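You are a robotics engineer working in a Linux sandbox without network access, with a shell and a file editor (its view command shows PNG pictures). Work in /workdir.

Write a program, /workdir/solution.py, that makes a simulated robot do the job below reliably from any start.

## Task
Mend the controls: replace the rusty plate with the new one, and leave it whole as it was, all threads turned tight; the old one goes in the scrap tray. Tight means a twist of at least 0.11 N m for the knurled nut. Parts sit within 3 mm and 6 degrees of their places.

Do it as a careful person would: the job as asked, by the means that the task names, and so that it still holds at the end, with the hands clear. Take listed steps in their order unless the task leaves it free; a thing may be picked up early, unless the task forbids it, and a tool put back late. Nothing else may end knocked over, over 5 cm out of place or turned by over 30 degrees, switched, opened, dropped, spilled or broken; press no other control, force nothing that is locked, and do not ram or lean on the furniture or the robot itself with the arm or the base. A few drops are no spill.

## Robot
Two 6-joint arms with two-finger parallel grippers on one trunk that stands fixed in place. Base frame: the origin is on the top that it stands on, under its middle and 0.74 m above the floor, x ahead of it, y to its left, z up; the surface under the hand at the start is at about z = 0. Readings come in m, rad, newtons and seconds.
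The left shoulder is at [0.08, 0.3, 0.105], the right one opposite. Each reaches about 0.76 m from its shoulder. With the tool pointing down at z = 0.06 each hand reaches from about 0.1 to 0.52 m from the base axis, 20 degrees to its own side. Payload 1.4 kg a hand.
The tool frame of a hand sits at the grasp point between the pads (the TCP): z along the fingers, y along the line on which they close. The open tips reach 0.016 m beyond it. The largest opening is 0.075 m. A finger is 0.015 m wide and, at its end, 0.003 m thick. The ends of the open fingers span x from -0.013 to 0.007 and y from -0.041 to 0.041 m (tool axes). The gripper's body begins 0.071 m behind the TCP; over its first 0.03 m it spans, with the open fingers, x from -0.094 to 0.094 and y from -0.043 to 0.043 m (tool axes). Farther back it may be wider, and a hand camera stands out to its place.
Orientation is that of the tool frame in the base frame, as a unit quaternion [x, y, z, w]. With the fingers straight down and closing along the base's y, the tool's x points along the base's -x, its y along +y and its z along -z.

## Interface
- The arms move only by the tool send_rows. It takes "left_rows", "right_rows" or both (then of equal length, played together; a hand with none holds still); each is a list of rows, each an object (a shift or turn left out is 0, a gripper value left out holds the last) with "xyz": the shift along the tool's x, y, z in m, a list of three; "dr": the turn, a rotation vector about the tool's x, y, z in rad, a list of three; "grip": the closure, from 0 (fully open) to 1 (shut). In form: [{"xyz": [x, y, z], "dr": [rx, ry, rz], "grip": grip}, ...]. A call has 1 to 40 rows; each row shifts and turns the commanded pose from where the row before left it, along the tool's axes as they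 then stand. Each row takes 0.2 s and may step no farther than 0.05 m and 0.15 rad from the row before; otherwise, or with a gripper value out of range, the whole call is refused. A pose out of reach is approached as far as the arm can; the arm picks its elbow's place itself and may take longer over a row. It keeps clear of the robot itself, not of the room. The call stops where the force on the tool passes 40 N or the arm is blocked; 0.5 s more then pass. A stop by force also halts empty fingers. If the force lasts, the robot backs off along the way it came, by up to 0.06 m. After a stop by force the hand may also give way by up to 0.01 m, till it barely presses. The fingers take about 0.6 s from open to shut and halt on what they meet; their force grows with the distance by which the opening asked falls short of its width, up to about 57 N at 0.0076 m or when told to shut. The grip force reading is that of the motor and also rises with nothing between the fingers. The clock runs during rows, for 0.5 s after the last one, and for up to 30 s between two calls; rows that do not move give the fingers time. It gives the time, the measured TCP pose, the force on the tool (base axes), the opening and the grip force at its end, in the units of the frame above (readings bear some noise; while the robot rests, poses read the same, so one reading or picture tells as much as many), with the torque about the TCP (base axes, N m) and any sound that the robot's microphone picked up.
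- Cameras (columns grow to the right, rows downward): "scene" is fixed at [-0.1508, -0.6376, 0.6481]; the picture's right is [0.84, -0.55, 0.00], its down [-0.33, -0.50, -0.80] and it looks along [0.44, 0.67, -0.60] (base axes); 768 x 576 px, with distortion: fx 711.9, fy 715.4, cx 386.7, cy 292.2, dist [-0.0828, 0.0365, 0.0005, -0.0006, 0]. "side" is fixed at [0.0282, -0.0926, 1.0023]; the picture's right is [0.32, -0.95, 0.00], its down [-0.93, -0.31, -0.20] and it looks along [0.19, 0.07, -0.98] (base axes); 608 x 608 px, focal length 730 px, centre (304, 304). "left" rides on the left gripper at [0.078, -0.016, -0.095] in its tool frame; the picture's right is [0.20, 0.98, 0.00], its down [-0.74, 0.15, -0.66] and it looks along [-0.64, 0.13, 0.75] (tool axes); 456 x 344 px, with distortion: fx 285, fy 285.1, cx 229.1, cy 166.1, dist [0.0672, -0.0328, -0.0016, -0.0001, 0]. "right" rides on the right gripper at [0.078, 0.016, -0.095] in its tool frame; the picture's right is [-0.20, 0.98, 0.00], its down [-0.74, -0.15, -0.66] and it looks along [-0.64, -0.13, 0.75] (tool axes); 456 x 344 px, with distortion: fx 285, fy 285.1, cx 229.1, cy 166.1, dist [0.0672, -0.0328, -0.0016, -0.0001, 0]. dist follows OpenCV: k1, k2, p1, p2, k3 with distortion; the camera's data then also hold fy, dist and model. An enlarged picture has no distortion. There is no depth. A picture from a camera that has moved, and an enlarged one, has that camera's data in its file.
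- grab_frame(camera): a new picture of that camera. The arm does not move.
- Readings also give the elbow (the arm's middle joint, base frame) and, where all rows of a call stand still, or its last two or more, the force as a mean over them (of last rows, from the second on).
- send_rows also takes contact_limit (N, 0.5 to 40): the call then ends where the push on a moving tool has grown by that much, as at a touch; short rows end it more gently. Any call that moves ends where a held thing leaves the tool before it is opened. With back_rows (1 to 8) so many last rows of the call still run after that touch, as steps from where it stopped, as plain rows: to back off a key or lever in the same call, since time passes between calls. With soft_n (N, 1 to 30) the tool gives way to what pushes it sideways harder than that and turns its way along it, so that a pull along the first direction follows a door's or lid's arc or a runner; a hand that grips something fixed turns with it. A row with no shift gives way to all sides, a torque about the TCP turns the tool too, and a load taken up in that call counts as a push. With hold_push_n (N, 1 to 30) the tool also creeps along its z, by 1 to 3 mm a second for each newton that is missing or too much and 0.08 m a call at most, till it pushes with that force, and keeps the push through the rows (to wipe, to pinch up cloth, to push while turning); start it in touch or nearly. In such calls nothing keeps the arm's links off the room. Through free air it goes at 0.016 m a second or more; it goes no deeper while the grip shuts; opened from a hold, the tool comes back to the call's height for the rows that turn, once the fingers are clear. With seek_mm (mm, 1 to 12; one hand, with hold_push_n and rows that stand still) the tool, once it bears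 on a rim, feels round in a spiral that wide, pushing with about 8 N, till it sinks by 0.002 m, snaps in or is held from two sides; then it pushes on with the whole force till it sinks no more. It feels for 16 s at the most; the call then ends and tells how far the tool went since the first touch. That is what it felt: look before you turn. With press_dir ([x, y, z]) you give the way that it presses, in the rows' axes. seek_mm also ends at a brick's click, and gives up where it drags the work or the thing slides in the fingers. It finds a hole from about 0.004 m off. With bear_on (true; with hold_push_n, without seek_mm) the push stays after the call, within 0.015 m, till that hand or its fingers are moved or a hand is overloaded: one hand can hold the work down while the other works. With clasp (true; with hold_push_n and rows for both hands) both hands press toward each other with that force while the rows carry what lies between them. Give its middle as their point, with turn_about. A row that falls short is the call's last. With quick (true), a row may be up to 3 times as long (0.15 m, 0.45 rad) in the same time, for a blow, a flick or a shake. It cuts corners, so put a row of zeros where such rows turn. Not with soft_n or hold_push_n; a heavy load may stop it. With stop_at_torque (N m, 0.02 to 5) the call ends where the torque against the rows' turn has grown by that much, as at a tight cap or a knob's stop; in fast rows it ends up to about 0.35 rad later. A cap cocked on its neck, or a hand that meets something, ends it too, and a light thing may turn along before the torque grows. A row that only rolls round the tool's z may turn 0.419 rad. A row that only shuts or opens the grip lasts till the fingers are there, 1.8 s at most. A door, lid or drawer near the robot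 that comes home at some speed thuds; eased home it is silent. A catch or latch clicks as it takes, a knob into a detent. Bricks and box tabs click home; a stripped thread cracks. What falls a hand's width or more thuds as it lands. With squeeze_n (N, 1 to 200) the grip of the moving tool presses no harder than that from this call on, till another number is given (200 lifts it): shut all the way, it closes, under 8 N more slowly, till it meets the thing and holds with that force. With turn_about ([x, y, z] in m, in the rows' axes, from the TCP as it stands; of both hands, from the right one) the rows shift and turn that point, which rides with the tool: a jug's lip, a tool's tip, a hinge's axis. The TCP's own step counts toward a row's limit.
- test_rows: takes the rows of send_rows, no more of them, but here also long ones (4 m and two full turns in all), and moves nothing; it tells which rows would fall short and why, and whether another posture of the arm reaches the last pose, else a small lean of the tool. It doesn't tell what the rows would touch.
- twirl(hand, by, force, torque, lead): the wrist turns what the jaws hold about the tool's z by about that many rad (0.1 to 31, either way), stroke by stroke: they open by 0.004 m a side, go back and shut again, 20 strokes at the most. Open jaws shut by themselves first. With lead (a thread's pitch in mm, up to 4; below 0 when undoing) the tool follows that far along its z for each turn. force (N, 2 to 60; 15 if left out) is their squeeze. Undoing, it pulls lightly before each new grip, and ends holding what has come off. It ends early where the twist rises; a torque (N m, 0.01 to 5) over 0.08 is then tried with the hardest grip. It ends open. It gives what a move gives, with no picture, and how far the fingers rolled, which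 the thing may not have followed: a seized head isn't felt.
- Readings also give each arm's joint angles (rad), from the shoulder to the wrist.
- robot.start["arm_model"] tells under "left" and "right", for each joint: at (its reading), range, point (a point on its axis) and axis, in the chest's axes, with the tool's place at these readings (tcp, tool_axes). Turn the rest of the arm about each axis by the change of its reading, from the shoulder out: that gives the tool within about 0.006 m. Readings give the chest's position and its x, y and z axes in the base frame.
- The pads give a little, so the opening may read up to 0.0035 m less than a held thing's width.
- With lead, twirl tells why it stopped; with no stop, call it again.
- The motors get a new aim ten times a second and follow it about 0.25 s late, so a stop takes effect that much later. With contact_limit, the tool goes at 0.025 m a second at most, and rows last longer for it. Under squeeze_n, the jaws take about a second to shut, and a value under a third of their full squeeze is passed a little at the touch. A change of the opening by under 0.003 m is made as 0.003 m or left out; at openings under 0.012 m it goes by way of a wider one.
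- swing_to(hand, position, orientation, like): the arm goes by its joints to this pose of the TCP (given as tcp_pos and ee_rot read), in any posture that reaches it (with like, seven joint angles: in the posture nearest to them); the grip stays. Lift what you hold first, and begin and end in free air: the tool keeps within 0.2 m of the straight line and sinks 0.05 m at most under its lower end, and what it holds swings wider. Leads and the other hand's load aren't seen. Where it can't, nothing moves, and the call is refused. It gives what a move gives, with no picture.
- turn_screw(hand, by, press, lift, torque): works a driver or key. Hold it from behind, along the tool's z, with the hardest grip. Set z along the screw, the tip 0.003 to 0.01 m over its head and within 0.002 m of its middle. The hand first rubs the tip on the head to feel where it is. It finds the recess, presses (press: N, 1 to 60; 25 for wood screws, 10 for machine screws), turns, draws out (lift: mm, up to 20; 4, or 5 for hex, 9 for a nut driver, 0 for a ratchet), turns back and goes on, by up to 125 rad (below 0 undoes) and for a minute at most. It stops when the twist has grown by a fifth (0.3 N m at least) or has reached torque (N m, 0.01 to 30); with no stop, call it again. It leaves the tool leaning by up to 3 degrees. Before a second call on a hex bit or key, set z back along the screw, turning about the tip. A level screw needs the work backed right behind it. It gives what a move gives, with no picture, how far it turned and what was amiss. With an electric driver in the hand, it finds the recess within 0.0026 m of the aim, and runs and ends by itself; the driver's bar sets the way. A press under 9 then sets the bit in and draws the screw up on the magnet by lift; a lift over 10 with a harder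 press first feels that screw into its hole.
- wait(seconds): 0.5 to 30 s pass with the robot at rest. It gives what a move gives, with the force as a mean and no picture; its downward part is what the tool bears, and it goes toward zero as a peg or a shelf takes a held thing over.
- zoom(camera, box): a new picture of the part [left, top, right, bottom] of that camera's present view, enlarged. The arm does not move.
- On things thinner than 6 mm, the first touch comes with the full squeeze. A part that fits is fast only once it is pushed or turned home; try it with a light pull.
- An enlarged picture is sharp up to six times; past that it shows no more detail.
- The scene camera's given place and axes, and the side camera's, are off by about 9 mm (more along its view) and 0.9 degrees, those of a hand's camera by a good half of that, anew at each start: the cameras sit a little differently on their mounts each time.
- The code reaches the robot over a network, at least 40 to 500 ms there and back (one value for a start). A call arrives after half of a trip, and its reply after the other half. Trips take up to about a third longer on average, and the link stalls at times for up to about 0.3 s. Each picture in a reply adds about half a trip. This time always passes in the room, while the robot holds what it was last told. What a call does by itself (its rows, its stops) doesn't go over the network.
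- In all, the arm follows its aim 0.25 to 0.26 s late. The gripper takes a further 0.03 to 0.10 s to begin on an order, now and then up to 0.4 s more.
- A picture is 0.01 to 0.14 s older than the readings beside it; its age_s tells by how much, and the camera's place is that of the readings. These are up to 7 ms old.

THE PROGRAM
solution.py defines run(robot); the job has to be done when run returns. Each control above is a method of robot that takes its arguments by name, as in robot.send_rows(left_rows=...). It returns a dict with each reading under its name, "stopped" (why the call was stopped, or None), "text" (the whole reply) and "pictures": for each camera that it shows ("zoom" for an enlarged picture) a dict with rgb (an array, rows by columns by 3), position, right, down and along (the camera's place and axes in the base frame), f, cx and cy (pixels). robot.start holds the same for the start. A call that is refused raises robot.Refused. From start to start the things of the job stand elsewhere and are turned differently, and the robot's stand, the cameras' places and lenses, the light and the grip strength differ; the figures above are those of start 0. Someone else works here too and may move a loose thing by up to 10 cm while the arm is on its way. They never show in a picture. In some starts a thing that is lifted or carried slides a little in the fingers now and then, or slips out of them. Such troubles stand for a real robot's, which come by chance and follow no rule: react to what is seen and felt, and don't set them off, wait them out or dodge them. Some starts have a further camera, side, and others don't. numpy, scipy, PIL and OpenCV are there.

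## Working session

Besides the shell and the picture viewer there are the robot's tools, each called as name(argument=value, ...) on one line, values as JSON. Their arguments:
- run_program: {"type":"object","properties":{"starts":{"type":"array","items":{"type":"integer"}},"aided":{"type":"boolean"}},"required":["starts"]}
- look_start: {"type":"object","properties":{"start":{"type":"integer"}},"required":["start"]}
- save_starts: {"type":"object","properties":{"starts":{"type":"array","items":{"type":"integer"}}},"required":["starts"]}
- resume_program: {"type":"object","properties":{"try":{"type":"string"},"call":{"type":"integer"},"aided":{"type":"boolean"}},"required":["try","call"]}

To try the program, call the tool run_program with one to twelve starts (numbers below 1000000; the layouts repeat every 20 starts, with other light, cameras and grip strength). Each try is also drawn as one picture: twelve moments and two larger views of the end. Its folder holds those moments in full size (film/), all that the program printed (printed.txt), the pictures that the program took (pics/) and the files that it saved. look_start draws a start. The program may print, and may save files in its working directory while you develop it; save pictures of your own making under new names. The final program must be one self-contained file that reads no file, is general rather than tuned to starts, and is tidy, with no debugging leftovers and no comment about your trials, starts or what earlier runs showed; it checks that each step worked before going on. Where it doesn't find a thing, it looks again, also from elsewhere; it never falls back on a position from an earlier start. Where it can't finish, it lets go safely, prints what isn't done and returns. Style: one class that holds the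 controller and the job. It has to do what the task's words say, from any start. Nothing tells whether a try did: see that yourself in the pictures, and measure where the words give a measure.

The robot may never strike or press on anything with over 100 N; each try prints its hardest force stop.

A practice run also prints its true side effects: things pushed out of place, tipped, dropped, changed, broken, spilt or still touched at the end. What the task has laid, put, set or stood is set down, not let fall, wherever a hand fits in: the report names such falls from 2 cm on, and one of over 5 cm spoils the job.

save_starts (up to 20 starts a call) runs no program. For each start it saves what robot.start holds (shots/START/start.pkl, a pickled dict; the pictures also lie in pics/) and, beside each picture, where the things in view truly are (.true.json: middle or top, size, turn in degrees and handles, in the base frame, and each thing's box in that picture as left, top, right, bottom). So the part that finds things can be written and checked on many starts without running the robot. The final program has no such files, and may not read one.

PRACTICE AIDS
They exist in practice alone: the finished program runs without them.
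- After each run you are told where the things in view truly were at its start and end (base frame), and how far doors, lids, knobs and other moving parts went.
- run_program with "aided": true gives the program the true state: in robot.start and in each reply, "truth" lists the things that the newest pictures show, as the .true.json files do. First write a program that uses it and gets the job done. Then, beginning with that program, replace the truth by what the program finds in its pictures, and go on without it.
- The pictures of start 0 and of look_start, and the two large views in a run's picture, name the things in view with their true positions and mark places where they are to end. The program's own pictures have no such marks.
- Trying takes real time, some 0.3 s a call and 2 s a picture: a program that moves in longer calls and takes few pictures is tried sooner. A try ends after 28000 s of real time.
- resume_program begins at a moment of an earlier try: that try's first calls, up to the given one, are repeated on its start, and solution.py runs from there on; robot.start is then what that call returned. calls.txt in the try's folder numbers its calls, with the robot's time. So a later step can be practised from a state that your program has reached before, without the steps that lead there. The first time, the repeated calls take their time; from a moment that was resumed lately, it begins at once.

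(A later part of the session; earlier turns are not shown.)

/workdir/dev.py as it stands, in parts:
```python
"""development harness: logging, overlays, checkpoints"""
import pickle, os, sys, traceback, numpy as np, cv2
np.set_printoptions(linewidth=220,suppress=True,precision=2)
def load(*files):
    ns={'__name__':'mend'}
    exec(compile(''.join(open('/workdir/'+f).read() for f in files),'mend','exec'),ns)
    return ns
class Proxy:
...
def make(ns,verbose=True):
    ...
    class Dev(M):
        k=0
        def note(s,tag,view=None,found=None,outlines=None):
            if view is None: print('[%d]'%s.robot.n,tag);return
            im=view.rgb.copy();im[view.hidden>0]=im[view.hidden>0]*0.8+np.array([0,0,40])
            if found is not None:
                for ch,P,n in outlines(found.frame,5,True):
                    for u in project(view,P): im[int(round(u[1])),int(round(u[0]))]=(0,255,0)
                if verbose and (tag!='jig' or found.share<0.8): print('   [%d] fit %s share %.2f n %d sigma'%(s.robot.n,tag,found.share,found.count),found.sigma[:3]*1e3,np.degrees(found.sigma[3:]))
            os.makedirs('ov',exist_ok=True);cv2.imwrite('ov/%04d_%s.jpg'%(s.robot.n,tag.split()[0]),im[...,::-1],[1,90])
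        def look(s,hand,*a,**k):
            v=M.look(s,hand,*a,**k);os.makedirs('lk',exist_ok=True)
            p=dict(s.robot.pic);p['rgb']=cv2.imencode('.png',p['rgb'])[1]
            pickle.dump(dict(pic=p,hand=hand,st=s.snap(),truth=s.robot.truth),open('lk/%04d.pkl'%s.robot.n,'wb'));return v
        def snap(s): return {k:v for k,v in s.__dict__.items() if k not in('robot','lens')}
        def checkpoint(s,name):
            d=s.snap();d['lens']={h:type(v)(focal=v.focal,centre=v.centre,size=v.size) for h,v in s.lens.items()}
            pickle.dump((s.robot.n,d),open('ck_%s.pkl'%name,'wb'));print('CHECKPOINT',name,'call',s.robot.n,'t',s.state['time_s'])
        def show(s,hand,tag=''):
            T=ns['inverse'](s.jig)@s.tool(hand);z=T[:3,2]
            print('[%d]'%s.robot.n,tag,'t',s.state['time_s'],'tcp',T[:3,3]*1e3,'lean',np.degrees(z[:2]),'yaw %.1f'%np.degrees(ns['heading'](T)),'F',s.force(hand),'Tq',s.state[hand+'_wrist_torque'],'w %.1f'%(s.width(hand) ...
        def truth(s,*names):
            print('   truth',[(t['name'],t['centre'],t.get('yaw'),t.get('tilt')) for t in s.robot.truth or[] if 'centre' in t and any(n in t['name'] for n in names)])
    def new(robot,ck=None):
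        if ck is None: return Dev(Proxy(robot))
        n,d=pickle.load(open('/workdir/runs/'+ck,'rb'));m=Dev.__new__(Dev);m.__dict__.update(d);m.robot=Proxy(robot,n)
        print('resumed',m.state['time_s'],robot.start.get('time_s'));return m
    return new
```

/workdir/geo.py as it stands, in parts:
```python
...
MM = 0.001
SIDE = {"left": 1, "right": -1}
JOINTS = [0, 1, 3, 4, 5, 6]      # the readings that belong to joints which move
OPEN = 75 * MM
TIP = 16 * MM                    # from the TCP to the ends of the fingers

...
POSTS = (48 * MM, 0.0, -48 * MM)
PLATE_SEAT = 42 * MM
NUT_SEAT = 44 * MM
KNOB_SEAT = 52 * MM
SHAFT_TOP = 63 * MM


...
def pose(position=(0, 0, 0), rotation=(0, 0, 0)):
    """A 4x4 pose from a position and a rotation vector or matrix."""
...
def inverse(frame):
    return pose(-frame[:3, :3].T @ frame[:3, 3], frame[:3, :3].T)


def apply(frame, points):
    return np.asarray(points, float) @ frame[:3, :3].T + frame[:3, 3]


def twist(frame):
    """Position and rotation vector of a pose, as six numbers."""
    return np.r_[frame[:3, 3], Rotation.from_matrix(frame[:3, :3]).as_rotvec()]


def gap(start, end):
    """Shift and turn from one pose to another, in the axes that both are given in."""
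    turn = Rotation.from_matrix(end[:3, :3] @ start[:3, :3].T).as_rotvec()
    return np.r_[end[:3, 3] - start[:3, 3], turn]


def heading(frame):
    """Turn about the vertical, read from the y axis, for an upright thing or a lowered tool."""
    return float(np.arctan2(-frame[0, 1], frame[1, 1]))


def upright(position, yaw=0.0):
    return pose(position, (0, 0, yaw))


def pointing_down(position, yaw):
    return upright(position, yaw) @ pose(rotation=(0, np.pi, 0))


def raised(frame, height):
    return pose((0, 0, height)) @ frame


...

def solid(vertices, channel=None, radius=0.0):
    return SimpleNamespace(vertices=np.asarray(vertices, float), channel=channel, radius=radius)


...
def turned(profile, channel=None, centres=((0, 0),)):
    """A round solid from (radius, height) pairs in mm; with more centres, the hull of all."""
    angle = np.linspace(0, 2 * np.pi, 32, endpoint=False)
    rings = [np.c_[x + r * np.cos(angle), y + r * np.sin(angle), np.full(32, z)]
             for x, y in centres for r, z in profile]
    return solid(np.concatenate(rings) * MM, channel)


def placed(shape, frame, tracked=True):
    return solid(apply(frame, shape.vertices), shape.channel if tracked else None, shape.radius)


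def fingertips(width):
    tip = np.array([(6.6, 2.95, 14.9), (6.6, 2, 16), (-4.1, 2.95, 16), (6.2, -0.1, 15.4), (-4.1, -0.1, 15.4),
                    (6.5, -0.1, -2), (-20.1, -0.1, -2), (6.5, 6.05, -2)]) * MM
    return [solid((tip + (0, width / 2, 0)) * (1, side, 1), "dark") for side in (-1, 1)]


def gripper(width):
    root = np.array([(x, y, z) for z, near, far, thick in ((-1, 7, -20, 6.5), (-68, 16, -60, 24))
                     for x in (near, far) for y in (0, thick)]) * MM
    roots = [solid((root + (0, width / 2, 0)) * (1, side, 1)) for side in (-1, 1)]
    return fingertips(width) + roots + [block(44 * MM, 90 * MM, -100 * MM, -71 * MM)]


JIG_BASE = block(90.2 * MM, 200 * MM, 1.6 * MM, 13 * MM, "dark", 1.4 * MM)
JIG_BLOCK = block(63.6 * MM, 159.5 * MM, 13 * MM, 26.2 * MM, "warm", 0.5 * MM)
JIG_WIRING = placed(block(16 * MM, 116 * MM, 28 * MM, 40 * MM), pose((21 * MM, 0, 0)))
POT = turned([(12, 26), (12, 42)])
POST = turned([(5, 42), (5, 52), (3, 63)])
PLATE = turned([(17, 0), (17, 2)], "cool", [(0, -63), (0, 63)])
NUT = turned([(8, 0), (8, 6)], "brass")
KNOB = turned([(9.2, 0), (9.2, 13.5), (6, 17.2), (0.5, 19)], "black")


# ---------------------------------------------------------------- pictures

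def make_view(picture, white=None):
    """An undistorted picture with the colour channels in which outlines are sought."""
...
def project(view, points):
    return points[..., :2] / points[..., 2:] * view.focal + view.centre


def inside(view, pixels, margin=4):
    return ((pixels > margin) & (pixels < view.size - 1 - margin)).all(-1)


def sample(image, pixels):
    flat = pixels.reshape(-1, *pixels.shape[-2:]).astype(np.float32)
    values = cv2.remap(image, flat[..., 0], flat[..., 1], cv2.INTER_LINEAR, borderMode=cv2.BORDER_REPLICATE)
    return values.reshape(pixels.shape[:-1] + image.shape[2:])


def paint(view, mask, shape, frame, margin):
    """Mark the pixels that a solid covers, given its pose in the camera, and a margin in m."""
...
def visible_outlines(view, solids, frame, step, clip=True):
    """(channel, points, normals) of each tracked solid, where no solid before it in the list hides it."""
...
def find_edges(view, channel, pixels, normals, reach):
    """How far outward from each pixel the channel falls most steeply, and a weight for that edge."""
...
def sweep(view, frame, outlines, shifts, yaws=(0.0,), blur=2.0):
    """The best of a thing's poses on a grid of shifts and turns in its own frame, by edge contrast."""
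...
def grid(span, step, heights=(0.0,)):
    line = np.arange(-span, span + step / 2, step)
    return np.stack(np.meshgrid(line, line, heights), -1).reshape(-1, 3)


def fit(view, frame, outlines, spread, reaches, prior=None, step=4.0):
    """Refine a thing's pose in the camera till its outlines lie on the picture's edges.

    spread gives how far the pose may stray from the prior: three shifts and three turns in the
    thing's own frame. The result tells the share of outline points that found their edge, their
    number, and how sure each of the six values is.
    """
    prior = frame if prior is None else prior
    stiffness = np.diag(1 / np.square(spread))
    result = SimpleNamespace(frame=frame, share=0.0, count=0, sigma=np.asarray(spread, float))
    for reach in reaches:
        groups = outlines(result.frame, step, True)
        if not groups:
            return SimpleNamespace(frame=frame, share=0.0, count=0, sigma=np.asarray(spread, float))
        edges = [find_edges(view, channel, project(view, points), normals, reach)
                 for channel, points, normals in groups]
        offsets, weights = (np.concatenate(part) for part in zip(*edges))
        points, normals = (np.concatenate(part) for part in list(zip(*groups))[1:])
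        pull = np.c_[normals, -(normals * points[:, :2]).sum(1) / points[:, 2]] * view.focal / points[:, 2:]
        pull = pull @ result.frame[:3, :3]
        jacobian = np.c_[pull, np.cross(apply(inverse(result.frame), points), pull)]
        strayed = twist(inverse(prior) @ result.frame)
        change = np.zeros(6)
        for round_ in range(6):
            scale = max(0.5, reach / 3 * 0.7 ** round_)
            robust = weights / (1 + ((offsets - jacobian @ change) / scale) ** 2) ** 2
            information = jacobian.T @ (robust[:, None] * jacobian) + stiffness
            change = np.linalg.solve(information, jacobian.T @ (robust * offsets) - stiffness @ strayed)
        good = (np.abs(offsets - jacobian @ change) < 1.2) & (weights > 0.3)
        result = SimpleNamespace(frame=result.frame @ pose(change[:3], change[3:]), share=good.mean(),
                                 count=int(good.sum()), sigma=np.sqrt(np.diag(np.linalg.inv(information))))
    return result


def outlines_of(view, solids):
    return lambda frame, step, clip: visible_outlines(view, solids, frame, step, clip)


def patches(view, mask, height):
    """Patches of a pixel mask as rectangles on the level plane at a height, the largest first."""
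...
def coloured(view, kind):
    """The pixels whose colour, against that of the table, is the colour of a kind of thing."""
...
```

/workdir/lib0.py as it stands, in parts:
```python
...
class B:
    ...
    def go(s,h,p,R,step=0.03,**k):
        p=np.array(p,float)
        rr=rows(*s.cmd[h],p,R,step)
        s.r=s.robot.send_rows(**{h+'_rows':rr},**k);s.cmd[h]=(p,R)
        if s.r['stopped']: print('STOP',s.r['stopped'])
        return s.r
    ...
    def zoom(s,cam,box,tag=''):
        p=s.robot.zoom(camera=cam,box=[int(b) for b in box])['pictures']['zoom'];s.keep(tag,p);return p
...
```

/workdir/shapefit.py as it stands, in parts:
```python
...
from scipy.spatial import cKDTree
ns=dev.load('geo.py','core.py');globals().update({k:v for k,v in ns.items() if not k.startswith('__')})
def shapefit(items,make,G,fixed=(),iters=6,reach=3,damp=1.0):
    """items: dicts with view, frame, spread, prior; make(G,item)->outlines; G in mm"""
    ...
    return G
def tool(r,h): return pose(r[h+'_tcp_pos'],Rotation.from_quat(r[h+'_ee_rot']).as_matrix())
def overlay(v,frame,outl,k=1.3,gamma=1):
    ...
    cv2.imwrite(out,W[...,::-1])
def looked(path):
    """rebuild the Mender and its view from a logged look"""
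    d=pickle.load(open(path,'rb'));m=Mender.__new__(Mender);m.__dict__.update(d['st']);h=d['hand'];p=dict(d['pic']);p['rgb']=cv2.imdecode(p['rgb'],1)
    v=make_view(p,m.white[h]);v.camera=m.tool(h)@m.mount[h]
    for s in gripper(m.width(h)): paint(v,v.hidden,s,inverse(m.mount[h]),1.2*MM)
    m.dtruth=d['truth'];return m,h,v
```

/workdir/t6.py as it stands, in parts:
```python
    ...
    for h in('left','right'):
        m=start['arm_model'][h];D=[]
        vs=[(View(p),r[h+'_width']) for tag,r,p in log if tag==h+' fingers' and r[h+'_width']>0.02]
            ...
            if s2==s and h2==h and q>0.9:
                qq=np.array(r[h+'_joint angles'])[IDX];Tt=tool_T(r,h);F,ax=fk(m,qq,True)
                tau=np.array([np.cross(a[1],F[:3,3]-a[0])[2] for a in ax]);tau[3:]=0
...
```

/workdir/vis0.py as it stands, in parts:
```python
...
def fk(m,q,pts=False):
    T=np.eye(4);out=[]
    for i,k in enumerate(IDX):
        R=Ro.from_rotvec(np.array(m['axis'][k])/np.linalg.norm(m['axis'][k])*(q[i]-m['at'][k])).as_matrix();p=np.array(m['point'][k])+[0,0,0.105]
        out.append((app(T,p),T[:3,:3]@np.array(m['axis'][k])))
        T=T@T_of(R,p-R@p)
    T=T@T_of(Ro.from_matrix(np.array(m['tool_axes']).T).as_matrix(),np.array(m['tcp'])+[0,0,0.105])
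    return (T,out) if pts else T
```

```bash
cd /workdir && python3 - <<'E'
import json,glob,numpy as np
for s in range(20):
    T={}
    for f in glob.glob(f'shots/{s}/pics/*.true.json'):
        d=json.load(open(f))
        for t in (d if isinstance(d,list) else d.get('things',d)):
            if isinstance(t,dict) and 'centre' in t: T[t['name']]=t
    j=np.array(T['control jig']['centre'])
    r=lambda n:(np.round((np.array(T[n]['centre'])-j)[:2]*1e3).tolist(),T[n].get('yaw',0)+90) if n in T else None
    print(s,j[:2],'board',r('control parts board'),'plate',r('new plate'),'tray',r('scrap tray'),'leaflet',r('control leaflet'),[ (n,r(n)[0]) for n in T if n not in('control jig','control parts board','new plate','scrap tray','control leaflet','rusty plate','dome knob','knurled nut') and np.linalg.norm(r(n)[0])<420])
E
```

```text
0 [ 0.232 -0.02 ] board ([1.0, 245.0], -37.0) plate ([40.0, 217.0], -37.0) tray ([42.0, -246.0], 15.0) leaflet ([303.0, -50.0], 5.0) []
1 [0.232 0.08 ] board ([7.0, 233.0], -9.0) plate ([54.0, 226.0], -9.0) tray ([-23.0, -277.0], 26.0) leaflet ([259.0, 3.0], 8.0) []
2 [0.282 0.08 ] board ([-38.0, 260.0], -12.0) plate ([9.0, 250.0], -12.0) tray ([15.0, -246.0], -1.0) leaflet ([302.0, -3.0], -1.0) []
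3 [0.282 0.13 ] board ([10.0, 224.0], 7.0) plate ([57.0, 230.0], 7.0) tray None leaflet ([308.0, 53.0], -10.0) []
4 [ 0.232 -0.02 ] board ([-17.0, 246.0], 3.0) plate ([31.0, 249.0], 3.0) tray ([12.0, -240.0], -7.0) leaflet ([254.0, 43.0], -13.0) []
5 [0.282 0.03 ] board ([9.0, 235.0], -18.0) plate ([55.0, 221.0], -18.0) tray ([-27.0, -273.0], 15.0) leaflet ([283.0, -13.0], -5.0) []
6 [0.232 0.08 ] board ([-31.0, 255.0], -1.0) plate ([17.0, 254.0], -1.0) tray ([-49.0, -288.0], -5.0) leaflet None []
7 [ 0.282 -0.07 ] board ([-22.0, 267.0], 18.0) plate ([24.0, 282.0], 18.0) tray ([-1.0, -239.0], -14.0) leaflet ([304.0, 39.0], -13.0) []
8 [0.282 0.13 ] board ([-32.0, 250.0], 31.0) plate ([9.0, 274.0], 31.0) tray None leaflet ([267.0, 32.0], 9.0) []
9 [0.282 0.03 ] board ([6.0, 273.0], -13.0) plate ([53.0, 263.0], -13.0) tray ([-29.0, -293.0], 2.0) leaflet ([274.0, 32.0], -7.0) []
10 [0.232 0.13 ] board ([6.0, 229.0], -20.0) plate ([51.0, 213.0], -20.0) tray None leaflet ([268.0, 54.0], 4.0) []
11 [0.282 0.03 ] board ([-33.0, 211.0], -1.0) plate ([15.0, 210.0], -1.0) tray ([43.0, -226.0], 3.0) leaflet ([250.0, 53.0], -11.0) []
12 [ 0.232 -0.02 ] board ([5.0, 250.0], -12.0) plate ([52.0, 240.0], -12.0) tray ([44.0, -236.0], -20.0) leaflet ([291.0, -8.0], 2.0) []
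13 [0.282 0.08 ] board ([-23.0, 245.0], 8.0) plate ([24.0, 251.0], 8.0) tray ([-15.0, -250.0], -25.0) leaflet None []
14 [0.282 0.03 ] board ([-21.0, 250.0], -3.0) plate ([27.0, 248.0], -3.0) tray ([-31.0, -256.0], 4.0) leaflet ([268.0, 4.0], 13.0) []
15 [0.232 0.03 ] board ([5.0, 263.0], -5.0) plate ([53.0, 259.0], -5.0) tray ([-21.0, -236.0], -14.0) leaflet ([283.0, -22.0], -2.0) []
16 [0.282 0.03 ] board ([-9.0, 255.0], 5.0) plate ([39.0, 259.0], 5.0) tray ([-42.0, -266.0], -7.0) leaflet ([270.0, -55.0], -3.0) []
17 [0.282 0.08 ] board ([-19.0, 225.0], 14.0) plate ([27.0, 237.0], 14.0) tray ([34.0, -286.0], -13.0) leaflet ([295.0, -54.0], 11.0) []
18 [0.282 0.03 ] board ([-36.0, 246.0], -23.0) plate ([8.0, 228.0], -23.0) tray ([18.0, -290.0], -6.0) leaflet ([287.0, -6.0], -7.0) []Traceback (most recent call last):
  File "<stdin>", line 8, in <module>
KeyError: 'control jig'
```

```bash
cd /workdir && cp geo.py geo0.py && cp core.py core0.py && python3 - <<'E'
s=open('geo.py').read()
s=s.replace('''SHAFT_TOP = 63 * MM
''','''BUSH_TOP = 51 * MM
SHAFT_TOP = 63 * MM
PITCH = 0.75 * MM
THREAD = 6.1 * 2 * np.pi         # the turn between a loose nut and a seated one
CLEAR = 95 * MM                  # a TCP height at which fingers and their load pass over the jig
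''')
s=s.replace('''def solid(vertices, channel=None, radius=0.0):
    return SimpleNamespace(vertices=np.asarray(vertices, float), channel=channel, radius=radius)
''','''def solid(vertices, channel=None, radius=0.0):
    return SimpleNamespace(vertices=np.asarray(vertices, float), channel=channel, radius=radius)
''')
s=s.replace('''POST = turned([(5, 42), (5, 52), (3, 63)])
''','''BUSH = turned([(4.7, 44), (4.7, 51)], "brass")
SHAFT = turned([(3, 51), (3, 62), (2, 63)])
''')
s=s.replace('NUT = turned([(8, 0), (8, 6)], "brass")','NUT = turned([(7.9, 0), (7.9, 6)], "brass")')
s=s.replace('KNOB = turned([(9.2, 0), (9.2, 13.5), (6, 17.2), (0.5, 19)], "black")','KNOB = turned([(9.2, 0), (9.2, 14.5), (8.5, 16.3), (6.5, 17.8), (3.5, 18.7), (0.5, 19)], "black")')
a=s.index('def fit(');b=s.index('def outlines_of')
s=s[:a]+'''def fit(view, frame, outlines, spread, reaches, prior=None, step=4.0):
    """Refine a thing's pose in the camera till its outlines lie on the picture's edges.

    spread gives how far the pose may stray from the prior: three shifts and three turns in the
    thing's own frame. The result tells the share of outline points that found their edge, their
    number, and the information that they hold about those six values.
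    """
    prior = frame if prior is None else prior
    stiffness = np.diag(1 / np.square(spread))
    for reach in reaches:
        groups = outlines(frame, step, True)
        if not groups:
            return SimpleNamespace(frame=frame, share=0.0, count=0, information=np.zeros((6, 6)))
        edges = [find_edges(view, channel, project(view, points), normals, reach)
                 for channel, points, normals in groups]
        offsets, weights = (np.concatenate(part) for part in zip(*edges))
        points, normals = (np.concatenate(part) for part in list(zip(*groups))[1:])
        rough = max(1.0, 0.25 * MM * view.focal / np.median(points[:, 2]))
        pull = np.c_[normals, -(normals * points[:, :2]).sum(1) / points[:, 2]] * view.focal / points[:, 2:]
        pull = pull @ frame[:3, :3]
        jacobian = np.c_[pull, np.cross(apply(inverse(frame), points), pull)]
        strayed = twist(inverse(prior) @ frame)
        change = np.zeros(6)
        for round_ in range(6):
            scale = max(0.6 * rough, reach / 3 * 0.7 ** round_)
            robust = weights / (1 + ((offsets - jacobian @ change) / scale) ** 2) ** 2 / rough ** 2
            information = jacobian.T @ (robust[:, None] * jacobian)
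            change = np.linalg.solve(information + stiffness, jacobian.T @ (robust * offsets) - stiffness @ strayed)
        good = (np.abs(offsets - jacobian @ change) < 1.2 * rough) & (weights > 0.3)
        frame = frame @ pose(change[:3], change[3:])
    return SimpleNamespace(frame=frame, share=good.mean(), count=int(good.sum()), information=information)


'''+s[b:]
open('geo.py','w').write(s)
s=open('dev.py').read()
s=s.replace("found.sigma[:3]*1e3,np.degrees(found.sigma[3:]))","np.sqrt(np.diag(np.linalg.inv(found.information+1e-1*np.eye(6))))[:3]*1e3)")
s=s.replace("ns=dev.load('geo.py','core.py')","ns=dev.load('geo.py','core.py','job.py')")
open('dev.py','w').write(s)
E
cat > core.py <<'E'


class Unfinished(Exception):
    """A step could not be done."""


class Mender:
    """Controls both arms and does the job."""

    def __init__(self, robot):
        self.robot = robot
        self.state = dict(robot.start)
        self.model = robot.start["arm_model"]
        self.aim = {hand: self.reading(hand) for hand in SIDE}
        self.lens = {hand: make_view(robot.start["pictures"][hand]) for hand in SIDE}
        self.mount = {hand: inverse(self.reading(hand)) @ self.lens[hand].camera for hand in SIDE}
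        self.white = dict.fromkeys(SIDE)
        # What the readings get wrong: six joint angles, then a shift and a turn of the arm's foot.
        spread = np.r_[np.radians([1, 1.5, 1.5, 4, 3, 3]), 0.02, 0.02, 0.006, np.radians([0.6, 0.6, 0.6])]
        self.errors = {hand: np.zeros(12) for hand in SIDE}
        self.doubt = {hand: np.diag(spread ** 2) for hand in SIDE}
        self.slack = {hand: np.eye(4) for hand in SIDE}
        self.sightings = dict.fromkeys(SIDE, 0)
        self.hand = None
        self.held = None
        self.jig = None
        self.plate = "old"
        self.on_post = {"knob": [True] * 3, "nut": [True] * 3}
        self.parked = {"knob": [None] * 3, "nut": [None] * 3}

    # ------------------------------------------------------------ where the working hand is

    def reading(self, hand=None):
        hand = hand or self.hand
        return pose(self.state[hand + "_tcp_pos"], Rotation.from_quat(self.state[hand + "_ee_rot"]).as_matrix())

    def angles(self):
        return np.array(self.state[self.hand + "_joint angles"])[JOINTS]

    def width(self):
        return self.state[self.hand + "_width"]

    def chain(self, angles):
        """The TCP pose at these joint angles, and how it moves with each joint."""
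        model = self.model[self.hand]
        frame, pivots, axes = pose(self.robot.start["chest position"]), [], []
        for joint, angle in zip(JOINTS, angles):
            point, axis = np.array(model["point"][joint]), np.array(model["axis"][joint])
            axis = axis / np.linalg.norm(axis)
            pivots.append(apply(frame, point))
            axes.append(frame[:3, :3] @ axis)
            frame = frame @ pose(point, axis * (angle - model["at"][joint])) @ pose(-point)
        frame = frame @ pose(model["tcp"], Rotation.from_matrix(np.transpose(model["tool_axes"])).as_matrix())
        return frame, np.c_[np.cross(axes, frame[:3, 3] - pivots), axes].T

    def modelled(self, angles):
        errors = self.errors[self.hand]
        frame, jacobian = self.chain(angles + errors[:6])
        return self.slack[self.hand] @ pose(errors[6:9], errors[9:]) @ frame, jacobian

    def tool(self):
        """The best estimate of where the tool truly is."""
        angles = self.angles()
        return self.modelled(angles)[0] @ inverse(self.chain(angles)[0]) @ self.reading()

    def learn(self, found):
        """Update the arm's errors from the jig's pose in a picture (a Kalman step).

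        What the lasting errors do not explain is put down to play in the joints, and kept as slack.
        """
        hand = self.hand
        seen = self.jig @ inverse(found.frame) @ inverse(self.mount[hand])
        spin = np.kron(np.eye(2), self.jig[:3, :3])
        carry = lever(seen[:3, 3] - self.jig[:3, 3]) @ spin
        blur = carry @ np.linalg.inv(found.information / 4 + 100 * np.eye(6)) @ carry.T
        play = np.diag(np.r_[[0.7 * MM] * 3, np.radians([0.25] * 3)] ** 2)
        doubt = self.doubt[hand] + np.diag(np.r_[[1e-4] * 6, 2e-4, 2e-4, 5e-5, 0, 0, 4e-4] ** 2)
        before = self.errors[hand].copy()
        self.slack[hand] = np.eye(4)
        for _ in range(3):
            frame = self.tool()
            jacobian = np.c_[self.modelled(self.angles())[1], lever(frame[:3, 3])]
            gain = doubt @ jacobian.T @ np.linalg.inv(jacobian @ doubt @ jacobian.T + play + blur)
            self.errors[hand] = before + gain @ (gap(frame, seen) + jacobian @ (self.errors[hand] - before))
        self.doubt[hand] = (np.eye(12) - gain @ jacobian) @ doubt
        frame = self.tool()
        rest = play @ np.linalg.solve(play + blur, gap(frame, seen))
        self.slack[hand] = pose(frame[:3, 3] + rest[:3], rest[3:]) @ pose(-frame[:3, 3])
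        self.sightings[hand] += 1

    def solve(self, target, angles=None):
        """Joint angles for a true tool pose, and what remains; at a joint's end the tool leans."""
        low, high = np.array(self.model[self.hand]["range"])[JOINTS].T + [[0.015], [-0.015]]
        weights = np.r_[1, 1, 1, 0.02, 0.02, 0.02]
        angles = self.angles() if angles is None else angles
        for _ in range(40):
            frame, jacobian = self.modelled(angles)
            miss = gap(frame, target)
            free = np.ones(6, bool)
            for _ in range(2):
                step = np.zeros(6)
                step[free] = np.linalg.lstsq(weights[:, None] * jacobian[:, free], weights * miss, rcond=None)[0]
                free &= ~(((angles >= high) & (step > 0)) | ((angles <= low) & (step < 0)))
            if np.abs(step).max() < 2e-5:
                break
            angles = np.clip(angles + step * min(1, 0.3 / np.abs(step).max()), low, high)
        return angles, miss

    def reaches(self, target, lean=0.005):
        miss = self.solve(target)[1]
        return np.linalg.norm(miss[:3]) < MM and np.linalg.norm(miss[3:]) < lean

    def facing(self, point, turn=0.0):
        """The tool pointing down at a point, turned from the way in which the arm reaches farthest."""
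        away = np.asarray(point[:2]) - (SHOULDER[0], SHOULDER[1] * SIDE[self.hand])
        return pointing_down(point, np.arctan2(away[1], away[0]) + turn)

    # ------------------------------------------------------------ moving

    def call(self, control, **arguments):
        reply = getattr(self.robot, control)(**arguments)
        self.state.update({key: value for key, value in reply.items() if key != "pictures"})
        return reply

    def send(self, rows, **options):
        reply = self.call("send_rows", **{self.hand + "_rows": rows}, **options)
        if reply["stopped"] or "hold_push_n" in options:
            self.aim[self.hand] = self.reading()
        return reply

    def move(self, *targets, step=0.025, turn_step=0.13, **options):
        """Go on from the last aim in straight lines through true tool poses."""
        start, angles, rows = self.aim[self.hand], self.angles(), []
        anchor = inverse(self.chain(angles)[0]) @ self.reading()
        for target in targets:
            angles = self.solve(target, angles)[0]
            end = self.chain(angles)[0] @ anchor
            shift, turn = np.split(twist(inverse(start) @ end), 2)
            count = int(max(1, np.ceil(np.linalg.norm(shift) / step), np.ceil(np.linalg.norm(turn) / turn_step)))
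            for index in range(count):
                axes = pose(rotation=turn * index / count)[:3, :3]
                rows.append({"xyz": (axes.T @ shift / count).tolist(), "dr": (turn / count).tolist()})
            start = end
        self.aim[self.hand] = start
        for first in range(0, len(rows), 40):
            reply = self.send(rows[first:first + 40], **options)
            if reply["stopped"]:
                break
        return reply

    def near(self, target, across, height, angle=0.02):
        rest = gap(self.tool(), target)
        return np.linalg.norm(rest[:2]) < across and abs(rest[2]) < height and np.linalg.norm(rest[3:]) < angle

    def settle(self, target, across=MM, height=MM, angle=0.02, tries=6):
        """Nudge the soft arm till its readings put the tool on the target, or as near as it reaches."""
        target = self.modelled(self.solve(target)[0])[0]
        for _ in range(tries):
            if self.near(target, across, height, angle):
                return True
            self.aim[self.hand] = self.reading()
            self.move(target)
        return self.near(target, across, height, angle)

    def travel(self, target, height=CLEAR):
        """Go to a pose by way of a height that clears the work."""
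        stops = [raised(frame, height - frame[2, 3]) for frame in (self.tool(), target) if frame[2, 3] < height]
        return self.move(*stops, target)

    def rest(self):
        self.travel(pointing_down((0.24, 0.37 * SIDE[self.hand], 0.14), 0), 0.12)

    def use(self, hand):
        """Make a hand the working one, with the other out of its way."""
        if hand != self.hand and self.hand:
            self.rest()
        self.hand = hand
        if self.jig is not None and self.sightings[hand] < 3:
            self.calibrate_arm()

    def open_to(self, width):
        self.held = None
        self.send([{"grip": 1 - width / OPEN}])

    def shut(self, force):
        self.send([{"grip": 1.0}], squeeze_n=force)

    # ------------------------------------------------------------ looking

    def look(self, point=None, span=None):
        """A picture from the hand; with a point (in the tool's frame), enlarged to span m around it."""
        hand = self.hand
        to_camera = inverse(self.mount[hand])
        if point is None:
            picture = self.robot.grab_frame(camera=hand)["pictures"][hand]
        else:
            lens, seen = self.lens[hand], apply(to_camera, point)
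            half = np.clip(span / 2 * lens.focal / seen[2], 38, lens.size[0] / 2) * lens.size / lens.size[0]
            middle = np.clip(project(lens, seen), half, lens.size - half)
            box = [int(round(value)) for value in np.r_[middle - half, middle + half]]
            picture = self.robot.zoom(camera=hand, box=box)["pictures"]["zoom"]
        view = make_view(picture, self.white[hand])
        if point is None and self.white[hand] is None:
            self.white[hand] = view.white
        view.camera = self.tool() @ self.mount[hand]
        for shape in gripper(self.width()):
            paint(view, view.hidden, shape, to_camera, 1.2 * MM)
        return view

    def look_past_load(self):
        view = self.look()
        if self.held:
            paint(view, view.hidden, self.held.shape, inverse(self.mount[self.hand]) @ self.held.grip, 3 * MM)
        return view

    def calibrate_camera(self):
        """Find how the camera sits on its mount from where the open fingertips show."""
        hand = self.hand
        for attempt in range(4):
            self.open_to(OPEN)
            self.travel(pointing_down((0.28 - 0.03 * attempt, (0.32 + 0.03 * attempt) * SIDE[hand], 0.14), 0))
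            self.look()
            view, width = self.look((0, 0, 8 * MM), 0.125), self.width()
            view.hidden[:] = 0

            def outlines(frame, step, clip):
                groups = visible_outlines(view, fingertips(width), frame, step, clip)
                ends = [apply(inverse(frame), points)[:, 2] > MM for _, points, _ in groups]
                return [(name, points[end], normals[end]) for (name, points, normals), end in zip(groups, ends)
                        if end.any()]

            nominal = inverse(self.mount[hand])
            shifts = grid(12 * MM, 0.8 * MM, np.arange(-18, 19, 3) * MM) @ nominal[:3, :3]
            found = fit(view, sweep(view, nominal, outlines, shifts, blur=1.5), outlines,
                        [0.02] * 3 + [0.006] * 3, (6, 4, 3, 2, 2), nominal, 2)
            self.note("tips", view, found, outlines)
            if found.share > 0.85 and found.count > 120:
                self.mount[hand] = inverse(found.frame)
                return
        raise Unfinished(f"the {hand} camera does not show the fingertips")

    def jig_solids(self):
        """The jig with what is on it now, the highest things first."""
        solids = []
        for post, y in enumerate(POSTS):
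            knob, nut = self.on_post["knob"][post], self.on_post["nut"][post]
            solids.append(placed(KNOB, pose((0, y, KNOB_SEAT))) if knob else placed(SHAFT, pose((0, y, 0))))
            if nut is None:
                solids.append(placed(turned([(9, 44), (9, 57)]), pose((0, y, 0))))
            else:
                solids.append(placed(NUT, pose((0, y, NUT_SEAT)), not knob) if nut else placed(BUSH, pose((0, y, 0))))
        if self.plate:
            solids.append(placed(PLATE, pose((0, 0, PLATE_SEAT)), False))
        solids += [placed(POT, pose((0, y, 0))) for y in POSTS]
        return solids + [JIG_WIRING, JIG_BLOCK, JIG_BASE]

    def fit_jig(self, view, expected, span):
        """The jig's fit in a view, sought within span m of where it is expected; None if not there."""
        outlines = outlines_of(view, self.jig_solids())
        if span:
            start = sweep(view, expected, outlines, grid(span, 3 * MM), np.radians([-8, -4, 0, 4, 8]))
            found = fit(view, start, outlines, [0.02] * 3 + [0.1] * 3, (12, 10, 8, 6, 4, 3, 2, 2))
        else:
            found = fit(view, expected, outlines, [3 * MM] * 3 + [0.008] * 3, (7, 5, 3, 2, 2))
        self.note("jig", view, found, outlines)
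        return found if found.share > 0.75 and found.count > 50 else None

    def sight(self):
        """Measure the tool's pose against the jig."""
        view = self.look_past_load()
        expected = inverse(view.camera) @ self.jig
        for span in ((0.045,), (0, 0.015), (0, 0.015), (0,))[min(self.sightings[self.hand], 3)]:
            found = self.fit_jig(view, expected, span)
            if found:
                self.learn(found)
                return True
        return False

    def note(self, *details):
        pass

    def over_jig(self, place, yaw=0.0):
        """A pose from which the hand's camera has the jig in plain view."""
        return pointing_down(apply(upright((place[0], place[1], 0.135), yaw), (-0.02, 0, 0)), yaw)

    def jig_patches(self, view):
        near_tray = cv2.dilate(coloured(view, "tray").astype(np.uint8), np.ones((9, 9))) > 0
        found = patches(view, coloured(view, "jig") & ~near_tray, 35 * MM)
        return [patch for patch in found if patch.area > 6e-4 and 0.1 < patch.middle[0] < 0.42]

    def find_jig(self):
        """Survey the table, then look closely at what may be the jig."""
        for hand, x, y, yaw in (("left", 0.26, 0.24, 1.5), ("right", 0.26, 0.24, 1.5), ("left", 0.2, 0.16, 1.2),
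                                ("right", 0.2, 0.16, 1.2), ("left", 0.31, 0.2, 1.8), ("right", 0.31, 0.2, 1.8)):
            self.use(hand)
            self.travel(pointing_down((x, y * SIDE[hand], 0.15), -yaw * SIDE[hand]))
            for patch in self.jig_patches(self.look())[:2]:
                if patch.middle[1] * SIDE[hand] > -0.04 and self.examine_jig(patch.middle):
                    return
        raise Unfinished("the jig was not found")

    def examine_jig(self, place):
        for _ in range(3):
            self.travel(self.over_jig(place))
            view = self.look()
            seen = self.jig_patches(view)
            if not seen:
                return False
            place = seen[0].middle
            expected = inverse(view.camera) @ upright((*place, 0), seen[0].yaw)
            found = self.fit_jig(view, expected, 0.03) if seen[0].length > 0.14 else None
            if found:
                world = view.camera @ found.frame
                self.jig = upright((world[0, 3], world[1, 3], 0), heading(world))
                self.learn(found)
                return True
        return False

    def calibrate_arm(self):
        """See the jig from several postures, which tells the errors of the arm's readings."""
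        side = SIDE[self.hand]
        for y, yaw, height in ((0.03, 0, 0.135), (0.05, -0.7, 0.12), (0.06, -1.4, 0.11), (0.02, -0.8, 0.105)):
            target = self.over_jig(apply(self.jig, (0, y * side, 0)), heading(self.jig) + yaw * side)
            self.travel(raised(target, height - target[2, 3]))
            self.sight()
        if self.sightings[self.hand] < 3:
            raise Unfinished(f"the {self.hand} camera does not show the jig")
E
python3 - <<'E'
s=open('/workdir/geo.py').read()
s=s.replace('''def heading(frame):''','''def lever(arm):
    """Takes a small shift and turn at one point to those at another, which lies arm away."""
    result = np.eye(6)
    result[:3, 3:] = np.cross(np.eye(3), arm).T
    return result


def heading(frame):''')
s=s.replace('''OPEN = 75 * MM
''','''SHOULDER = (0.06, 0.3)           # the upright axis of the left arm
OPEN = 75 * MM
''')
s=s.replace('''

# ---------------------------------------------------------------- pictures''','''
# Of each loose part: its shape, the openings at which it is held, how far the fingers open for it,
# how hard they squeeze, and how high above its foot their tips take it.
PARTS = {
    "knob": SimpleNamespace(shape=KNOB, widths=(16.8 * MM, 20.5 * MM), opening=38 * MM, squeeze=45, tips=1.5 * MM),
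    "nut": SimpleNamespace(shape=NUT, widths=(13 * MM, 16.7 * MM), opening=30 * MM, squeeze=30, tips=0.0),
    "plate": SimpleNamespace(shape=PLATE, widths=(30 * MM, 36 * MM), opening=52 * MM, squeeze=30, tips=-5 * MM),
}


# ---------------------------------------------------------------- pictures''')
open('/workdir/geo.py','w').write(s)
E
cat > job.py <<'E'

    # ------------------------------------------------------------ taking and setting down

    def on_jig(self, post, height):
        return apply(self.jig, (0, POSTS[post], height))

    def use_nearer(self, point):
        self.use("left" if point[1] > 0 else "right")

    def take(self, kind, frame):
        """Shut the fingers on a part that lies at a pose; tells whether they hold it."""
        self.shut(PARTS[kind].squeeze)
        grip = inverse(self.tool()) @ frame
        grip[1, 3] = 0
        self.held = SimpleNamespace(kind=kind, shape=PARTS[kind].shape, grip=grip)
        return self.holding()

    def holding(self, kind=None):
        low, high = PARTS[kind or self.held.kind].widths
        return low < self.width() < high

    def carrying(self, point):
        """The tool pose that has the held round part upright, with its foot on a point."""
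        return upright(point, heading(self.facing(point))) @ inverse(self.held.grip)

    def approach(self, target, above):
        """Come down to a pose near the jig, given as a function, and check it in pictures."""
        self.travel(raised(target(), above))
        self.sight()
        self.settle(raised(target(), above), 2 * MM, 3 * MM)
        self.move(target(), step=0.008)
        self.sight()
        return self.settle(target())

    def free_spot(self, kind, post):
        """A bare place on the table beside the jig, as near to a post as may be."""
        row = 1 if kind == "knob" else -1
        taken = [spot for spots in self.parked.values() for spot in spots if spot is not None]
        spots = [apply(self.jig, (side * x, y, 0)) for side in (row, -row) for x in (0.078, 0.118)
                 for y in sorted(np.arange(-4, 5) * 0.024, key=lambda y: abs(y - POSTS[post]))]
        for spot in spots:
            if all(np.linalg.norm(spot - other) > 0.04 for other in taken) and self.reaches(self.carrying(spot)):
                self.travel(raised(self.carrying(spot), CLEAR - self.carrying(spot)[2, 3]))
                if self.bare(self.look_past_load(), spot):
                    return spot
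        raise Unfinished(f"there is no free place for a {kind}")

    def bare(self, view, spot):
        disc = grid(0.026, 0.002)
        disc = spot + disc[np.linalg.norm(disc, axis=1) < 0.026]
        pixels = project(view, apply(inverse(view.camera), disc))
        shown = inside(view, pixels) & (sample(view.hidden, pixels[None])[0] == 0)
        light, warm, red = (sample(cv2.GaussianBlur(view.channels[name], (0, 0), 1), pixels[None])[0][shown]
                            for name in ("light", "warm", "red"))
        if shown.mean() < 0.4:
            return False
        odd = (np.abs(light - np.median(light)) > 0.4) | (np.abs(warm) > 0.2) | (np.abs(red) > 0.2)
        self.note(f"bare: shown {shown.mean():.2f} odd {odd.mean():.3f} light {np.median(light):.2f}")
        return odd.mean() < 0.02 and abs(np.median(light)) < 0.45

    def park(self, post):
        """Stand the held part on the table."""
        kind = self.held.kind
        spot = self.free_spot(kind, post)
        target = self.carrying(spot)
        target = raised(target, max(0, TIP - target[2, 3]))
        self.move(raised(target, 6 * MM), step=0.015)
        self.move(raised(target, -2 * MM), step=0.003)
        self.settle(target, 5 * MM, 1.5 * MM, 0.05, 2)
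        self.note("parking")
        self.open_to(PARTS[kind].opening)
        self.move(raised(target, 30 * MM), step=0.01)
        self.parked[kind][post] = spot
        self.spot(kind, spot)

    def spot(self, kind, place, span=0.015):
        """Where a part stands on the table, sought in an enlarged picture of a place; None if not there."""
        middle = np.array([place[0], place[1], PARTS[kind].shape.vertices[:, 2].mean()])
        view = self.look(apply(inverse(self.tool()), middle), 0.045 + 2 * span)
        outlines = outlines_of(view, [PARTS[kind].shape])
        expected = inverse(view.camera) @ upright((place[0], place[1], 0))
        start = sweep(view, expected, outlines, grid(span, 0.5 * MM))
        found = fit(view, start, outlines, [5 * MM, 5 * MM, 0.7 * MM, 0.01, 0.01, 0.001], (8, 6, 4, 3))
        self.note(kind, view, found, outlines)
        if found.share > 0.6 and found.count > 30:
            return (view.camera @ found.frame)[:3, 3]
        return None

    # ------------------------------------------------------------ taking the controls apart

    def pull_knob(self, post):
        self.use_nearer(self.on_jig(post, 0))
        self.open_to(PARTS["knob"].opening)
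        self.approach(lambda: self.facing(self.on_jig(post, KNOB_SEAT + PARTS["knob"].tips + TIP)), 25 * MM)
        self.take("knob", upright(self.on_jig(post, KNOB_SEAT), heading(self.tool())))
        self.move(raised(self.tool(), CLEAR - self.tool()[2, 3]), step=0.005)
        self.on_post["knob"][post] = False
        self.park(post)

    def stroke_range(self, post):
        """The turns of the tool, from facing a post, between which it stays upright over it."""
        point = self.on_jig(post, NUT_SEAT + TIP + 5 * MM)
        ends = []
        for sign in (-1, 1):
            turn = 0.3
            while turn < 1.75 and self.reaches(self.facing(point, sign * (turn + 0.15))):
                turn += 0.15
            ends.append(sign * turn)
        return ends

    def roll(self, post, start, end, height, pace=0.24, **options):
        """Turn the tool about a post from one turn to another, with its tips a height over the plate."""
        count = int(max(1, np.ceil(abs(end - start) / pace)))
        point = self.on_jig(post, NUT_SEAT + TIP + height)
        targets = [self.facing(point, turn) for turn in np.linspace(start, end, count + 1)[1:]]
        if pace > 0.13:
            options.update(quick=True, turn_step=0.4)
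        return self.move(*targets, **options)

    def unscrew_nut(self, post):
        self.use_nearer(self.on_jig(post, 0))
        self.open_to(PARTS["nut"].opening)
        self.approach(lambda: self.facing(self.on_jig(post, NUT_SEAT + TIP + 0.5 * MM)), 25 * MM)
        self.on_post["nut"][post] = None
        low, high = self.stroke_range(post)
        turn, undone = 0.0, 0.0
        while undone < 3 * THREAD:
            height = 1.5 * MM * min(undone / THREAD, 1)
            self.open_to(26 * MM)
            self.roll(post, turn, low, height)
            self.note("back")
            self.shut(60 if undone == 0 else 30)
            self.note("shut")
            self.roll(post, low, high, height)
            self.note("rolled")
            turn, undone = high, undone + high - low
            if undone > 0.97 * THREAD:
                before = self.tool()
                self.move(self.facing(self.on_jig(post, NUT_SEAT + TIP + height + 9 * MM), high), step=0.003)
                self.note("pulled")
                if self.tool()[2, 3] - before[2, 3] > 4 * MM and self.holding("nut"):
                    break
                self.move(self.facing(self.on_jig(post, NUT_SEAT + TIP + height), high), step=0.005)
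        grip = inverse(before) @ upright(self.on_jig(post, 48.7 * MM), heading(before))
        self.held = SimpleNamespace(kind="nut", shape=NUT, grip=grip)
        self.move(self.facing(self.on_jig(post, CLEAR), high), step=0.006)
        self.on_post["nut"][post] = False
        self.park(post)
E
python3 - <<'E'
s=open('/workdir/dev.py').read()
a=s.index("        def note(");b=s.index("    def new(")
s=s[:a]+'''        def note(s,tag,view=None,found=None,outlines=None):
            if view is None: s.show(tag);return
            im=view.rgb.copy();im[view.hidden>0]=im[view.hidden>0]*0.8+np.array([0,0,40])
            if found is not None:
                for ch,P,n in outlines(found.frame,5,True):
                    for u in project(view,P): im[int(round(u[1])),int(round(u[0]))]=(0,255,0)
                W=view.camera@found.frame
                if s.jig is not None: W=ns['inverse'](s.jig)@W
                if verbose and (tag!='jig' or found.share<0.88 or np.abs(W[:3,3]).max()>0.003): print('   [%d] fit %s share %.2f n %d sigma'%(s.robot.n,tag,found.share,found.count),np.sqrt(np.diag(np.linalg.inv(found.information+1e3*np.eye(6))))[:3]*1e3,'at',W[:3,3]*1e3)
            os.makedirs('ov',exist_ok=True);cv2.imwrite('ov/%04d_%s.jpg'%(s.robot.n,tag.split()[0]),im[...,::-1],[1,90])
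        def look(s,*a,**k):
            v=M.look(s,*a,**k);os.makedirs('lk',exist_ok=True)
            p=dict(s.robot.pic);p['rgb']=cv2.imencode('.png',p['rgb'])[1]
            pickle.dump(dict(pic=p,st=s.snap(),truth=s.robot.truth,chest=s.robot.start['chest position']),open('lk/%04d.pkl'%s.robot.n,'wb'));return v
        def snap(s):
            d={k:v for k,v in s.__dict__.items() if k not in('robot','lens')};d['state']={k:v for k,v in s.state.items() if k not in('pictures','truth')};return d
        def checkpoint(s,name):
            d=s.snap();d['lens']={h:type(v)(focal=v.focal,centre=v.centre,size=v.size) for h,v in s.lens.items()}
            pickle.dump((s.robot.n,d),open('ck_%s.pkl'%name,'wb'));print('CHECKPOINT',name,'call',s.robot.n,'t',s.state['time_s'],'real %.0f'%(time.time()-T0))
        def show(s,tag=''):
            hand=s.hand;T=s.tool()
            if s.jig is not None: T=ns['inverse'](s.jig)@T
            z=T[:3,2]
            print('[%d]'%s.robot.n,tag,hand[0].upper(),'t %.0f'%s.state['time_s'],'tcp',np.round(T[:3,3]*1e3,1),'lean',np.degrees(z[:2]).round(1),'yaw %.1f'%np.degrees(ns['heading'](T)),'F',s.state[hand+'_contact_force'],'Tz',s.state[hand+'_wrist_torque'][2],'w %.1f'%(s.width()*1e3),s.state[hand+'_grip_force'])
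        def truth(s,*names):
            print('   truth',[(t['name'][:7],t['centre'],t.get('yaw'),t.get('tilt')) for t in s.robot.truth or[] if 'centre' in t and any(n in t['name'] for n in names)])
'''+s[b:]
s=s.replace("import pickle, os,","import time;T0=time.time()\nimport pickle, os,")
open('/workdir/dev.py','w').write(s)
s=open('/workdir/shapefit.py').read()
s=s.replace("dev.load('geo.py','core.py')","dev.load('geo.py','core.py','job.py')")
a=s.index("def looked(")
s=s[:a]+'''def looked(path):
    """rebuild the Mender and its view from a logged look"""
    d=pickle.load(open(path,'rb'));m=Mender.__new__(Mender);m.__dict__.update(d['st']);h=m.hand;p=dict(d['pic']);p['rgb']=cv2.imdecode(p['rgb'],1)
    m.robot=SimpleNamespace(start={'chest position':d['chest']})
    v=make_view(p,m.white[h]);v.camera=m.tool()@m.mount[h]
    for s in gripper(m.width()): paint(v,v.hidden,s,inverse(m.mount[h]),1.2*MM)
    m.dtruth=d['truth'];return m,v
'''
open('/workdir/shapefit.py','w').write(s)
E
cat > solution.py <<'E'
import sys; sys.path.insert(0,'/workdir')
import dev
ns=dev.load('geo.py','core.py','job.py');globals().update({k:v for k,v in ns.items() if not k.startswith('__')})
def run(robot):
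    m=dev.make(ns)(robot)
    for h in ('right','left'): m.use(h);m.calibrate_camera()
    m.find_jig();print(m.hand,m.jig[:3,3]*1e3,heading(m.jig))
    for p in (0,1,2): m.pull_knob(p);m.truth('knob')
    m.checkpoint('knobs')
    for p in (2,1,0): m.unscrew_nut(p);m.truth('nut','jig');m.checkpoint('nut%d'%p)
E
```

```text
(no output)
```

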